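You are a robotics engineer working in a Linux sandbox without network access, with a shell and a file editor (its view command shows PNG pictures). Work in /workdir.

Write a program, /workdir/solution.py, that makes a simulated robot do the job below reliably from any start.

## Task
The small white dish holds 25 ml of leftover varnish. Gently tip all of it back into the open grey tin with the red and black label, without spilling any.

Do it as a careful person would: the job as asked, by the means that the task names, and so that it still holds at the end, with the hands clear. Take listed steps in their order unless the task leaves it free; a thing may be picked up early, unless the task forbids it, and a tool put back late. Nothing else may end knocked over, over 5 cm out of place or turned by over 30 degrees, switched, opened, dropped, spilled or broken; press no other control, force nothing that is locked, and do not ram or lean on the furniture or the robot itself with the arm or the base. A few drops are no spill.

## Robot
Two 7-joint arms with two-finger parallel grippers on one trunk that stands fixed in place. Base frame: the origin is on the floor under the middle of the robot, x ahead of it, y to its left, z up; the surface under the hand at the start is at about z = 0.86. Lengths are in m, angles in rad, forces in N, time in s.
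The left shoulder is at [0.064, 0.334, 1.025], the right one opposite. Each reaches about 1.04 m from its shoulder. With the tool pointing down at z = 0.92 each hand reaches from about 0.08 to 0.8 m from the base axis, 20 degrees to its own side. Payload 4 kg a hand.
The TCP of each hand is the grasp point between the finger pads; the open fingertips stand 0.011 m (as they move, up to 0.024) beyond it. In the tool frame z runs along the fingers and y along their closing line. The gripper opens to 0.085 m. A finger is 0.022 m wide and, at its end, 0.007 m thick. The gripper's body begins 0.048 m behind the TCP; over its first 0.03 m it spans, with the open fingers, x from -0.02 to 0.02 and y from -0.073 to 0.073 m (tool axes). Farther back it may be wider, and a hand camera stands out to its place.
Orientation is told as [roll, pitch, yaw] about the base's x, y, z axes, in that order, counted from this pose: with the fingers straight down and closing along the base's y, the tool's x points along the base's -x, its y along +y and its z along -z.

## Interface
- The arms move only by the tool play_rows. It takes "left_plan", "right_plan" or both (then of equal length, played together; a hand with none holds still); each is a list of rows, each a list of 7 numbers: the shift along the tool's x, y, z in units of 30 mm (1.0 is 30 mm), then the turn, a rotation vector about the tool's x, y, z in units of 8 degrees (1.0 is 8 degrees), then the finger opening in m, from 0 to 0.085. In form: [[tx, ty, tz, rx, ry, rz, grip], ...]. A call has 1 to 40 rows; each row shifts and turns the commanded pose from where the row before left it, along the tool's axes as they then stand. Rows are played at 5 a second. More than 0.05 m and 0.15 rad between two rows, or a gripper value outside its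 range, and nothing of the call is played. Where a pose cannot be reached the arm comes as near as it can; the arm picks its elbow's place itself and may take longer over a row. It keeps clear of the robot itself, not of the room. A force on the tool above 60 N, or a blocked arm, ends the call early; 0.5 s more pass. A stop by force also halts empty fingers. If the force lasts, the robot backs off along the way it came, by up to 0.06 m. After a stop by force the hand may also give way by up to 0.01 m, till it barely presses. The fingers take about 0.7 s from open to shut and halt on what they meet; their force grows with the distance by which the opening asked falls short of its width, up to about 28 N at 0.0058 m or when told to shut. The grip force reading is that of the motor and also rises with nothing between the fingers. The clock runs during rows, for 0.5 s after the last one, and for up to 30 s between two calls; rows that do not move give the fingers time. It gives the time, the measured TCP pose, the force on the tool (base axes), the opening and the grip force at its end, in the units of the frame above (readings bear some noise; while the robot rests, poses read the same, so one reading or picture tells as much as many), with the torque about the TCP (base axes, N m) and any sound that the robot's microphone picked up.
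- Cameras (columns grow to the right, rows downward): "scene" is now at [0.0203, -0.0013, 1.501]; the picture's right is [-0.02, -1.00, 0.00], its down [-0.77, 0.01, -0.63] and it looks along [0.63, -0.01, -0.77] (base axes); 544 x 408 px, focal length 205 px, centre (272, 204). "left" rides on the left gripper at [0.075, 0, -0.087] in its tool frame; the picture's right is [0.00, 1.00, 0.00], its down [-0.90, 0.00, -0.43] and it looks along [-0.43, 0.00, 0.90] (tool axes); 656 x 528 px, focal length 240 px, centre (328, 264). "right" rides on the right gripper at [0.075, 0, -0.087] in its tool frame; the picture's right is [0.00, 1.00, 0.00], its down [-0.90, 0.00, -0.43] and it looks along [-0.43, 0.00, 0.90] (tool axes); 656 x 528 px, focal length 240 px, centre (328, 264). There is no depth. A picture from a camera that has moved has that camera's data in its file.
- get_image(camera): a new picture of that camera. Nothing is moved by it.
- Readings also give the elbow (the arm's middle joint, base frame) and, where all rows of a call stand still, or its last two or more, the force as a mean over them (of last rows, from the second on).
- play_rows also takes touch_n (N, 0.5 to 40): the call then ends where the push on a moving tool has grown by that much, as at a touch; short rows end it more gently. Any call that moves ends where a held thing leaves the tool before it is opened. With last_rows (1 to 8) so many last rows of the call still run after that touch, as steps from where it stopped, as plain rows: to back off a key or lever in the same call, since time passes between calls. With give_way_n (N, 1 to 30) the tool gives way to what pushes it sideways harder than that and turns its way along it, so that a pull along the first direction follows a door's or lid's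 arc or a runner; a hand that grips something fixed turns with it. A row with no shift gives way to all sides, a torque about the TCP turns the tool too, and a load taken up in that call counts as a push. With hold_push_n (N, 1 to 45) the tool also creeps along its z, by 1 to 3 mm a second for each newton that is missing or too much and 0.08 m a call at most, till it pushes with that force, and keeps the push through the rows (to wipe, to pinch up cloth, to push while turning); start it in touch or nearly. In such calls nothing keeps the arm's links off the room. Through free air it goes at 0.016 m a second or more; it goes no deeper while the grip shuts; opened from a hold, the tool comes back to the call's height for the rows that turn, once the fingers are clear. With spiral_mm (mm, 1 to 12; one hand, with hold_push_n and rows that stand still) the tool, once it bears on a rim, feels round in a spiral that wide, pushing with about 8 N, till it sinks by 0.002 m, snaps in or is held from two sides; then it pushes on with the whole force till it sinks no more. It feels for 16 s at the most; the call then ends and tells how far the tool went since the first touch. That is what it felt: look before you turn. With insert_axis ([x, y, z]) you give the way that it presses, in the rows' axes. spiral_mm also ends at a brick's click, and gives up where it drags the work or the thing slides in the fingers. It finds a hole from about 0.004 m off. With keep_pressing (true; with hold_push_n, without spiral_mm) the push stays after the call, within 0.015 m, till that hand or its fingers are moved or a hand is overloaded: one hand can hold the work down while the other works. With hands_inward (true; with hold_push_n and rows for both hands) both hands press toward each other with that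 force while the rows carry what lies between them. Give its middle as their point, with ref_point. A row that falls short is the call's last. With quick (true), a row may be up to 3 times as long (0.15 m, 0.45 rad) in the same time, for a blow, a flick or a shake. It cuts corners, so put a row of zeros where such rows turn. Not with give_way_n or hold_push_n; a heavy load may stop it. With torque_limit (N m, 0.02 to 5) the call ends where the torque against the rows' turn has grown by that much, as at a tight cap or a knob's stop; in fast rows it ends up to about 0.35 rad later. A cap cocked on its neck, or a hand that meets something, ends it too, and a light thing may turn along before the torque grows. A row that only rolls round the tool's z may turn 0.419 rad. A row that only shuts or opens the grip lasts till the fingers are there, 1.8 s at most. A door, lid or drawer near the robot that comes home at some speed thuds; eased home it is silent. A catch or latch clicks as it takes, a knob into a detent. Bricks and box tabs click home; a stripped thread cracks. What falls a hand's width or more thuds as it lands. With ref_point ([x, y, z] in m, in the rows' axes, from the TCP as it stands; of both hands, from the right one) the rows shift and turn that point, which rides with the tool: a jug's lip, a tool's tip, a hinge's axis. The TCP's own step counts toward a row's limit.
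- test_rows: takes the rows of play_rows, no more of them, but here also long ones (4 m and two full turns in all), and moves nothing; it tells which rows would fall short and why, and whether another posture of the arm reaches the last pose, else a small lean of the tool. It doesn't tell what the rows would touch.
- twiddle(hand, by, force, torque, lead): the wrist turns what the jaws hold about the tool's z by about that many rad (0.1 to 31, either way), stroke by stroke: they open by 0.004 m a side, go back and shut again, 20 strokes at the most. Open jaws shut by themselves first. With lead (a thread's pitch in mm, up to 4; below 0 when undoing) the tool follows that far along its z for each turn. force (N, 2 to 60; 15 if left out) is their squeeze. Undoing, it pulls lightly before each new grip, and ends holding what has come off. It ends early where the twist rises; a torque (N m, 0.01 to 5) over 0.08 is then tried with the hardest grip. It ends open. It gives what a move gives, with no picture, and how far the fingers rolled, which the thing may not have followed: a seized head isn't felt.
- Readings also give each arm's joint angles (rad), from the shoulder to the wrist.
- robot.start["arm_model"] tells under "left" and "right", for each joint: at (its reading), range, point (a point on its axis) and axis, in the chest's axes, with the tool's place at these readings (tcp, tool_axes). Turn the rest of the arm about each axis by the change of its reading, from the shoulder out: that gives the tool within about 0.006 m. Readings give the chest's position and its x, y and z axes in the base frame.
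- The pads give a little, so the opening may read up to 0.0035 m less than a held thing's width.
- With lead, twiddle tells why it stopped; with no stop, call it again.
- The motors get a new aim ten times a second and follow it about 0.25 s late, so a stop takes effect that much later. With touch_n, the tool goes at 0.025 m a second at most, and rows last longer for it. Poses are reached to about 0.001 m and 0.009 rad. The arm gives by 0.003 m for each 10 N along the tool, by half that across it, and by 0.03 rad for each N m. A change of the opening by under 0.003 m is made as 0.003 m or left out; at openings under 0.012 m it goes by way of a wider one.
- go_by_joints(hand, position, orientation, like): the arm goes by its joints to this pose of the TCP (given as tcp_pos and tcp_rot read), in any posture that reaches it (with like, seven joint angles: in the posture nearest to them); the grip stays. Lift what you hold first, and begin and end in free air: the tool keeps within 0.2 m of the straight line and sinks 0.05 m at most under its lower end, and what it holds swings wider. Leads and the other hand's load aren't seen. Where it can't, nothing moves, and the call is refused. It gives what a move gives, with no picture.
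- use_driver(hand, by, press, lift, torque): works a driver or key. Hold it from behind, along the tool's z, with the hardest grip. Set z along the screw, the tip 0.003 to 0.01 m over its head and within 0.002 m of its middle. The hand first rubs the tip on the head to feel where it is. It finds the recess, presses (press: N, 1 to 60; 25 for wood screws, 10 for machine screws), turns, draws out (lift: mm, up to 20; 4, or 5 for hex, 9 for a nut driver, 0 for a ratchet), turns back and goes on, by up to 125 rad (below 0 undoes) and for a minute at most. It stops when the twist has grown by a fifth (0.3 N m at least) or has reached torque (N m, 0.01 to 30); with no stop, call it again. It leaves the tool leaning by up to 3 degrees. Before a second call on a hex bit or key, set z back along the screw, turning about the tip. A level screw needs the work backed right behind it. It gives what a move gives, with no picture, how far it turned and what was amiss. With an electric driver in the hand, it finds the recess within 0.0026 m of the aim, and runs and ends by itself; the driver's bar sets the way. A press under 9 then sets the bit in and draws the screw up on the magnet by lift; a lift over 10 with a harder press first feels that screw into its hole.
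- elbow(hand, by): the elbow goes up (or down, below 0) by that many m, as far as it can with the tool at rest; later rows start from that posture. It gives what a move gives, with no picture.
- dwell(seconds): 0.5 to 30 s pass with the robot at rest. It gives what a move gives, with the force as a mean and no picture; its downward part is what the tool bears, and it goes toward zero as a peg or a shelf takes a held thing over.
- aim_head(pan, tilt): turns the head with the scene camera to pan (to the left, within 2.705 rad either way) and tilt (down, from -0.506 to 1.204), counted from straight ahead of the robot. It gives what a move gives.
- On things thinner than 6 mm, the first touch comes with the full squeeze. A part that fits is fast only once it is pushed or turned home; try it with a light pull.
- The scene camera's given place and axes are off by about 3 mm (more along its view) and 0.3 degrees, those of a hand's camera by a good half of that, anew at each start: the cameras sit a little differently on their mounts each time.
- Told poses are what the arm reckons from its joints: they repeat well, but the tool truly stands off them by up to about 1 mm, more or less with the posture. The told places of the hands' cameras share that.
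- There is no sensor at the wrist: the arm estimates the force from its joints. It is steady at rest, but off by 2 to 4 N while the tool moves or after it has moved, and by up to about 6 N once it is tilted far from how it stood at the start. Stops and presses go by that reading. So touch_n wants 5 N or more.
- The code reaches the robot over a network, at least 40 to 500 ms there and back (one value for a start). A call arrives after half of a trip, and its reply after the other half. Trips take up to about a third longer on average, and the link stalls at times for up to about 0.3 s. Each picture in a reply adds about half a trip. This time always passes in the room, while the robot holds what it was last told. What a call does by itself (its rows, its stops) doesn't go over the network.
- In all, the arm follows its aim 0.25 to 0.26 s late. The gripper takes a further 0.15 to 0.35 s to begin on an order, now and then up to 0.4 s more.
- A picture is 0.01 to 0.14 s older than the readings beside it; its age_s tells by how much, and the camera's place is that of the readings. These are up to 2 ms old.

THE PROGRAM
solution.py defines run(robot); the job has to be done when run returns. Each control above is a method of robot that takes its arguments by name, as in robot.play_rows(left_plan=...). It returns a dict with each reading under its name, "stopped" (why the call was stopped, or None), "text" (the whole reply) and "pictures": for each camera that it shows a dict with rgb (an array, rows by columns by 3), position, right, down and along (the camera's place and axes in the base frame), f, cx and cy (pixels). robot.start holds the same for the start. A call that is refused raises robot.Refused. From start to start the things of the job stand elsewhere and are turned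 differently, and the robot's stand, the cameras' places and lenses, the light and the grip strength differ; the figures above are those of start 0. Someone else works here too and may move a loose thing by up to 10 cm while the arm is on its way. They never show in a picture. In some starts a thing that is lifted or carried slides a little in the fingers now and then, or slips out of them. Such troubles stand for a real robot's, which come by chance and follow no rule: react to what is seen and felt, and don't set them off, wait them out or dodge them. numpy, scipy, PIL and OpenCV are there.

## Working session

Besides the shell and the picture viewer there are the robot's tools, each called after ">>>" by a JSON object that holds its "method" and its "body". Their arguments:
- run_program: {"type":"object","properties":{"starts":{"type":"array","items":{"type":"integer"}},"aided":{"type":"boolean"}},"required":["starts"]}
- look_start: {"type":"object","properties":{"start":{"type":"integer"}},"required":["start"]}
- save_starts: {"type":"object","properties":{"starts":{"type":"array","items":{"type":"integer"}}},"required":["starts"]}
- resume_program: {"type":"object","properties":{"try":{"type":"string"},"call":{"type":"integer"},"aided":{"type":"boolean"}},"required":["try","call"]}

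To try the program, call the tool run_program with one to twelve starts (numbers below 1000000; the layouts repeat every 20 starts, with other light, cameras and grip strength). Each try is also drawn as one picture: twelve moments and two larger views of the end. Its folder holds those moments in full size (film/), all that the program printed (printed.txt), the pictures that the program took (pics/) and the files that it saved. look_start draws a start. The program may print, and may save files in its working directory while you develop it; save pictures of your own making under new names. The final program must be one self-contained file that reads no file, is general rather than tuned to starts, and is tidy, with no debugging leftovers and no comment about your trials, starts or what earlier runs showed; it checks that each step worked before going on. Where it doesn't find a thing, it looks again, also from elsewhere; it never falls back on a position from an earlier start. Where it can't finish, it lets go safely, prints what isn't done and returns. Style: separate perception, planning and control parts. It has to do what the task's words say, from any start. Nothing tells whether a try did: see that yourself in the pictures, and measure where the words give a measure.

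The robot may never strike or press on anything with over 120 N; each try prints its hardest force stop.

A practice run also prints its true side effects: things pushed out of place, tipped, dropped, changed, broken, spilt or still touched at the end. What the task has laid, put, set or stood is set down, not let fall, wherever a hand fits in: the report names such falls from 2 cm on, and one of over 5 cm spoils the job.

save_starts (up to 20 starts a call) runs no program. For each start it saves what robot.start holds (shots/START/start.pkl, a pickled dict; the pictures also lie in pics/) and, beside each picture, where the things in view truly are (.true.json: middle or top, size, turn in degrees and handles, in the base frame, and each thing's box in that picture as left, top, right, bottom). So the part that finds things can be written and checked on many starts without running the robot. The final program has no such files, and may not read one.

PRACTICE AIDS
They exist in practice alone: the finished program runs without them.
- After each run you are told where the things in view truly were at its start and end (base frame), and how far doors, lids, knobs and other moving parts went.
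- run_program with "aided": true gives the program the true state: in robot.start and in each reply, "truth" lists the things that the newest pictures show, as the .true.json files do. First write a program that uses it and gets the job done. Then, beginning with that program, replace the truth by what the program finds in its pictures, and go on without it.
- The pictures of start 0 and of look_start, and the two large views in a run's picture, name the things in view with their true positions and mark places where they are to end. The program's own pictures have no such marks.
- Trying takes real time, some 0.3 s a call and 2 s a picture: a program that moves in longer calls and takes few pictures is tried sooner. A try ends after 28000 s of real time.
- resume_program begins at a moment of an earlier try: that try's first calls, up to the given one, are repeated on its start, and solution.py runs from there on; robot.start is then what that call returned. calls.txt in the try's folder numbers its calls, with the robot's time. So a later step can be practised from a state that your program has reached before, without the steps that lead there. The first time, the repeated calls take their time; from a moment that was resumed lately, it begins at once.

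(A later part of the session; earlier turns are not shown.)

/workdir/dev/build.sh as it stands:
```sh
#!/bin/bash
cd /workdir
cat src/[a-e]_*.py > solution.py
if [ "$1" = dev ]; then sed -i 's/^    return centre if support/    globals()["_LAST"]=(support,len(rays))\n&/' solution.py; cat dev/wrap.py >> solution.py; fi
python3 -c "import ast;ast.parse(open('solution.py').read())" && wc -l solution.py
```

>>> {"method": "run_program", "body": {"starts": [7], "aided": true}}

```text
start 7: the program ran to its end; ended at 192 s after 86 calls; force stops 0; side effects: none; picture: runs/036_start7/film.png
truly, at the start (base frame, m): glue dish middle [0.515, -0.025, 0.881], turned -13.0 degrees; polyurethane tin middle [0.357, -0.121, 0.926], turned -137.0 degrees; speed dial middle [0.238, 0.053, 1.012], turned to 100.0 degrees (shut 0.0, open 200.0); sander switch middle [0.307, -0.029, 0.999], slid to -0.004 (shut -0.004, open 0.004); clamp trigger middle [0.401, -0.363, 0.948], turned to -0.0 degrees (shut 0.0, open 22.0); clamp release lever middle [0.435, -0.356, 0.948], turned to -0.0 degrees (shut 0.0, open 14.0); green-jawed bar clamp middle [0.345, -0.406, 0.904], turned 70.0 degrees; clamp trigger middle [0.313, -0.379, 0.942], turned to -0.0 degrees (shut 0.0, open 22.0); sliding jaw middle [0.439, -0.393, 0.953], slid to -0.0 (shut -0.04, open 0.15); orbital sander middle [0.255, 0.031, 0.951], turned 128.0 degrees; black-jawed bar clamp middle [0.4, -0.383, 0.915], turned 60.0 degrees; clamp release lever middle [0.346, -0.382, 0.931], turned to -0.0 degrees (shut 0.0, open 14.0); block plane middle [0.3, -0.297, 0.926], turned 33.0 degrees; clamp trigger middle [0.46, -0.323, 0.925], turned to -0.0 degrees (shut 0.0, open 22.0); beer caddy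 middle [0.392, 0.256, 0.942], turned 32.0 degrees; cardboard box lid middle [0.307, -0.3, 0.904], turned to -0.0 degrees (shut 0.0, open 150.0)
truly, at the end (base frame, m): glue dish middle [0.514, -0.023, 0.881], turned -11.0 degrees; polyurethane tin middle [0.357, -0.121, 0.926], turned -137.0 degrees; sander switch middle [0.307, -0.029, 0.999], slid to -0.004 (shut -0.004, open 0.004); wood shaving middle [0.519, 0.054, 0.869], turned -130.0 degrees; wood shaving middle [0.553, 0.052, 0.871], turned 175.0 degrees; wood shaving middle [0.418, -0.024, 0.871], turned 120.0 degrees; mains adapter middle [0.632, -0.097, 0.88], turned 82.0 degrees; wood shaving middle [0.616, -0.018, 0.863], turned -20.0 degrees; black-jawed bar clamp middle [0.491, -0.331, 0.945], turned 79.0 degrees; green-jawed bar clamp middle [0.554, -0.309, 0.913], turned 68.0 degrees; black-jawed bar clamp middle [0.502, -0.308, 0.895], turned 79.0 degrees; plywood work board middle [0.424, 0.1, 0.863], turned 90.0 degrees; orbital sander middle [0.255, 0.031, 0.951], turned 128.0 degrees; spring clamp handle middle [0.63, -0.161, 0.869], turned to -0.0 degrees (shut 0.0, open 34.0); speed dial middle [0.238, 0.053, 1.012], turned to 100.0 degrees (shut 0.0, open 200.0); barrel plug middle [0.697, -0.054, 0.864], turned 100.0 degrees
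truly, parts that move: speed dial turns from 0 (shut) to 200 (open) degrees: 100 at the start, 100 to 100 on the way, 100 at the end; sander switch slides from -4 (shut) to 4 (open) mm: -4 at the start, -4 to -4 on the way, -4 at the end; clamp trigger turns from 0 (shut) to 22 (open) degrees: -0 at the start, -0 to -0 on the way, -0 at the end; clamp release lever turns from 0 (shut) to 14 (open) degrees: -0 at the start, -0 to -0 on the way, -0 at the end; clamp trigger turns from 0 (shut) to 22 (open) degrees: -0 at the start, -0 to -0 on the way, -0 at the end; sliding jaw slides from -40 (shut) to 150 (open) mm: -0 at the start, -0 to -0 on the way, 0 at the end; clamp release lever turns from 0 (shut) to 14 (open) degrees: -0 at the start, -0 to -0 on the way, -0 at the end; clamp trigger turns from 0 (shut) to 22 (open) degrees: -0 at the start, -0 to -0 on the way, -0 at the end
fake ('full', -0.01, -0.04, 0.034, 0)
Trouble: the dish has left the fingers.
Not done: the dish left the fingers before it was emptied, so varnish may be spilt.
```

```bash
cd /workdir && dev/build.sh; python3 dev/sum.py 036 | cut -c1-200; md5sum solution.py; cp solution.py dev/clean_v2.py; sed -n '/^ATTEMPTS/,$p' solution.py
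```

```text
879 solution.py
== runs/036_start7
   PLAN [ 36. -30. -44.] dish [515.6 -22.2 895.2] tin [ 357.5 -117.9  986.3] top 1.02 clear [25. 25. 25.]
   PLAN [ 36. -80. -64.] dish [502.8 -61.  895.2] tin [ 357.5 -117.9  986.2] top 1.02 clear [25. 25. 25.]
   TIN True [ 2.3 -1.5  0. ] support 1.00 rays 54
   grips [ 1.1 0.1 -0.2] 1.00 [ 0.9 3.1 -1.1] 0.98 [ 1.2 3.2 -0.9] 1.00 [-0.2 1.1 -0.1] 1.00 [-0.1 3. -0.9] 1.00 [ 0.1 2.8 -0.8] 1.00 [ 0.1 2.7 -0.7] 1.00 [ 0.3 3.1 -0. ] 0.01
   test_rows 2 tilts ['0', '0', '0', '0', '0', '0', '10', '0'] mingap 0.0
883a4a4af2f4655ada7a7e7801e368d6  solution.py
ATTEMPTS = 6
LEFT_REST = Pose(np.array([0.42, 0.38, 1.25]), turned(0.7 * UP) @ TOOL_DOWN)
WORK_POSTURES = ([0.0, 0.4, -0.4, 1.2, 0.2, 1.7, -0.5], [-0.8, 0.6, -1.4, 1.2, 0.5, 1.7, -0.5])
SEARCH_SPOTS = [(x, y) for y in (-0.15, -0.38, 0.05) for x in (0.45, 0.6)]
GUARD_N, SET_DOWN_N = 8, 6
MOVED = 0.015           # a thing that is farther than this from where it was seen has been moved
AT_HOME = 0.025         # a dish that ends farther than this from where it stood is fetched back
SLID = 0.009            # a full dish that has slid farther than this in the fingers is taken anew
DROPS_SHARE = 0.15      # varnish on less of the dish's floor than this is only drops


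class Job:
    def __init__(self, robot):
        self.left, self.arm = Arm(robot, "left"), Arm(robot, "right")
        self.first_views = [View(robot.start["pictures"][side]) for side in ("right", "left")]
        self.middle = None      # between dish and tin, as last seen
        self.home = None        # where the dish stood when it was first taken
        self.scene = self.room = self.plan = None
        self.grip = None        # as planned, later as seen
        self.first_grip = None  # as seen before the lift
        self.emptied = self.at_home = self.lost_full = False

    def attempt(self):
        self.make_ready()
        self.survey()
        self.choose_plan()
        self.reach_for_dish()
        self.lift_dish()
        if not self.emptied:
            self.aim_at_tin()
            self.empty_dish()

    # Finding the things

    def make_ready(self):
        """Takes the left hand out of the way and gives the right arm a posture in which it can pour."""
        if self.left.pose.gap_to(LEFT_REST)[0] > 0.05:
            self.left.move(LEFT_REST, BRISK, exact=False)
        if self.plan is None:
            self.arm.take_posture(look_pose(*SEARCH_SPOTS[0]), WORK_POSTURES)

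    def search_views(self):
        """Pictures of the bench: the unused first ones, then new ones from spot after spot."""
        while self.first_views:
            yield self.first_views.pop()
        for spot in SEARCH_SPOTS:
            yield self.arm.look_from(look_pose(*spot))

    def search(self):
        """The place midway between dish and tin."""
        rims = {DISH: None, TIN: None}
        for view in self.search_views():
            for vessel, rim in rims.items():
                if rim is None:
                    rims[vessel] = find_on_bench([view], vessel, view.position, 0.4)
            missing = [vessel.name for vessel, rim in rims.items() if rim is None]
            if not missing:
                self.first_views = []
                return (rims[DISH] + rims[TIN]) / 2
        raise Trouble("found no " + " and no ".join(missing))

    def survey(self):
        """Measures both rims and their surroundings. Where that fails, the next survey begins with a search."""
        middle = self.search() if self.middle is None else self.middle
        views = [self.arm.look_from(pose) for pose in survey_poses(middle)]
        dish, tin = (find_on_bench(views, vessel, middle, 0.26) for vessel in (DISH, TIN))
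        if dish is None or tin is None:
            self.middle = None
            raise Trouble("dish and tin were not both seen from above")
        self.middle = (dish + tin) / 2
        self.scene = Scene(dish, tin, dish if self.home is None else self.home, Relief.from_views(views, middle))
        self.room = Room(self.scene)

    def choose_plan(self):
        """The best plan that the arm can follow."""
        bad_takes, bad_pours = set(), set()
        for plan in ranked_plans(self.scene, self.room):
            take, pour = (plan.lean, plan.take_azimuth), (plan.lean, plan.pour_azimuth)
            if take in bad_takes or pour in bad_pours:
                continue
            grip = grip_with(plan.lean)
            taking = [way[k] for way in ways_down(self.scene, self.room, plan.take_azimuth, grip) for k in (0, -1, 0)]
            if self.arm.reaches(taking + way_of_pour(self.scene, plan.pour_azimuth, grip, UTMOST_TILT)):
                self.plan, self.grip = plan, grip
                return
            if self.arm.reaches(taking):
                bad_pours.add(pour)
            else:
                bad_takes.add(take)
        raise Trouble("found no way to take and tip the dish")

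    # Taking the dish

    def at_rim(self, rim):
        """The tool's pose for a level dish with its rim there."""
        return standing(rim, self.plan.take_azimuth) @ self.grip

    def high_over(self, rim):
        return self.at_rim(np.array([*rim[:2], self.room.carry_height()]))

    def check_places(self):
        """Looks whether dish and tin still stand as surveyed, and refines the place of the dish."""
        view = self.arm.look()
        dish, tin = find_again(view, DISH, self.scene.dish, 0.03), find_again(view, TIN, self.scene.tin, 0.12)
        if dish is None or level_distance(dish, self.scene.dish) > MOVED:
            raise Trouble("the dish is no longer where it was")
        if tin is not None and level_distance(tin, self.scene.tin) > MOVED:
            raise Trouble("the tin is no longer where it was")
        self.scene = replace(self.scene, dish=dish)

    def reach_for_dish(self):
        """Lowers the open fingers round the dish."""
        self.arm.move(self.high_over(self.scene.dish), BRISK)
        for height in (0.06, 0.0):
            self.check_places()
            self.arm.move(self.at_rim(self.scene.dish + height * UP), STEADY, touch_n=GUARD_N)
        self.see_grip()
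        if level_distance(self.grip.p, grip_with(self.plan.lean).p) > 0.007:
            raise Trouble("the dish is not between the fingers")
        self.first_grip = self.grip

    def dish_frame(self):
        return self.arm.pose @ self.grip.inverse()

    def see_grip(self):
        """Notes where the dish lies in the hand. Returns the picture."""
        view = self.arm.look()
        offset = dish_offset(view, self.dish_frame())
        if offset is None:
            raise Trouble("the dish was not seen between the fingers")
        self.grip = self.grip.shifted(-offset)
        return view

    def check_grip(self):
        view = self.see_grip()
        if self.grip.gap_to(self.first_grip)[0] > SLID:
            raise Trouble("the dish has slid in the fingers")
        return view

    def check_hold(self):
        if not self.arm.holds():
            raise Trouble("the dish has left the fingers")

    def carry(self, goal, pace):
        self.arm.move(goal, pace)
        self.check_hold()

    def lift_dish(self):
        self.arm.set_fingers(SHUT)
        if abs(self.arm.gap - 2 * DISH.radius) > 0.008:
            self.arm.set_fingers(OPEN)
            raise Trouble("the fingers did not shut across the dish")
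        if self.home is None:
            self.home = self.scene.dish
        self.carry(self.arm.pose.shifted(0.02 * UP), GENTLE)
        self.check_grip()
        self.carry(self.high_over(self.scene.dish), STEADY)
        self.check_grip()

    # Pouring

    def over_tin(self, tilt):
        return tipped(self.scene.tin, self.plan.pour_azimuth, tilt, self.grip) @ self.grip

    def tilt(self):
        return np.arccos(min(self.dish_frame().R[2, 2], 1))

    def tip_through(self, tilts):
        """Turns the dish about its lip, which stays over the tin's middle."""
        stopped = self.arm.follow([self.over_tin(tilt) for tilt in tilts])
        self.check_hold()
        if stopped:
            raise Trouble(f"tipping was stopped ({stopped})")

    def tip_to(self, goal):
        start = self.tilt()
        if abs(goal - start) > 0.05:
            self.tip_through(start + (goal - start) * eased(8 + int(abs(goal - start) / 0.065)))

    def go_over_tin(self):
        self.carry(self.over_tin(0).at_height(self.arm.pose.p[2]), STEADY)
        self.carry(self.over_tin(0), STEADY)
        self.tip_to(READY_TILT)

    def rise_level(self):
        self.tip_to(0)
        self.carry(self.arm.pose.at_height(self.high_over(self.home).p[2]), STEADY)

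    def sees_tin(self):
        """Whether the tin stands as surveyed; if so its place is refined."""
        tin = find_again(self.check_grip(), TIN, self.scene.tin, 0.03)
        if tin is None or level_distance(tin, self.scene.tin) > MOVED:
            return False
        self.scene = replace(self.scene, tin=tin)
        return True

    def aim_at_tin(self):
        """Brings the lip over the tin and makes sure that the tin is there, if need be from farther back."""
        self.go_over_tin()
        if not self.sees_tin():
            self.rise_level()
            self.carry(self.arm.pose.shifted(-0.06 * heading(self.plan.pour_azimuth)), STEADY)
            if not self.sees_tin():
                raise Trouble("the tin is no longer where it was")
            self.go_over_tin()
        self.carry(self.over_tin(READY_TILT), GENTLE)

    def empty_dish(self):
        """Pours, lets the dish drain and looks into it; if varnish is left, once more, steeper and longer."""
        for tilt, seconds in ((FULL_TILT, 6), (UTMOST_TILT, 12)):
            self.tip_through(pouring_tilts(self.tilt(), tilt))
            self.arm.wait(seconds)
            self.tip_to(0)
            view = self.see_grip()
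            self.emptied = varnish_share(view, self.dish_frame()) < DROPS_SHARE
            if self.emptied:
                return
        raise Trouble("varnish is left in the dish")

    # Ending

    def carry_home(self):
        if self.arm.holds() and level_distance(self.dish_frame().p, self.home) > MOVED:
            self.rise_level()
            self.carry(self.high_over(self.home), STEADY)

    def set_down(self):
        """Lowers a held dish until it is borne, and only then opens the fingers."""
        if not self.arm.holds():
            return
        standing_z = self.at_rim(self.home).p[2]
        if self.arm.pose.p[2] > standing_z + 0.03:
            self.arm.glide(self.arm.pose.at_height(standing_z + 0.025), STEADY, touch_n=GUARD_N)
            self.check_hold()
        for _ in range(3):
            self.arm.glide(self.arm.pose.at_height(standing_z - 0.015), CREEPING, touch_n=SET_DOWN_N)
            self.check_hold()
            if self.arm.pose.p[2] < standing_z + 0.012:
                break
        self.arm.set_fingers(OPEN)

    def withdraw(self):
        """Takes the empty hand up and leaves it open."""
        if self.arm.opening == SHUT and not self.emptied:
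            self.lost_full = True
        if self.arm.pose.p[2] < LOOK_HEIGHT - 0.05:
            self.arm.move(self.arm.pose.shifted(0.03 * UP), GENTLE)
            self.arm.move(self.arm.pose.at_height(LOOK_HEIGHT), BRISK, exact=False)
        if self.arm.opening == SHUT:
            self.arm.set_fingers(OPEN)

    def check_home(self):
        """Looks whether the emptied dish stands where it stood, if need be once more from straight above."""
        if not self.emptied:
            return
        dish = find_again(self.arm.look(), DISH, self.home, AT_HOME)
        if dish is None:
            dish = find_again(self.arm.look_from(look_pose(*self.home[:2])), DISH, self.home, AT_HOME)
        if dish is None or level_distance(dish, self.home) > AT_HOME:
            raise Trouble("the dish was not seen in its place")
        self.at_home = True

    def report(self):
        if not self.emptied:
            return "Not done: the varnish was not seen to go back into the tin."
        if self.lost_full:
            return "Not done: the dish left the fingers before it was emptied, so varnish may be spilt."
        if not self.at_home:
            return "Not done: the varnish is in the tin, but the dish is not back in its place."
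        return "Done: the varnish is in the tin and the dish stands in its place."


def run(robot):
    job = Job(robot)
    for _ in range(ATTEMPTS):
        for step in (job.attempt, job.carry_home, job.set_down, job.withdraw, job.check_home):
            try:
                step()
            except (Trouble, robot.Refused) as trouble:
                print(f"Trouble: {trouble}.")
        if job.at_home:
            break
    print(job.report())
```

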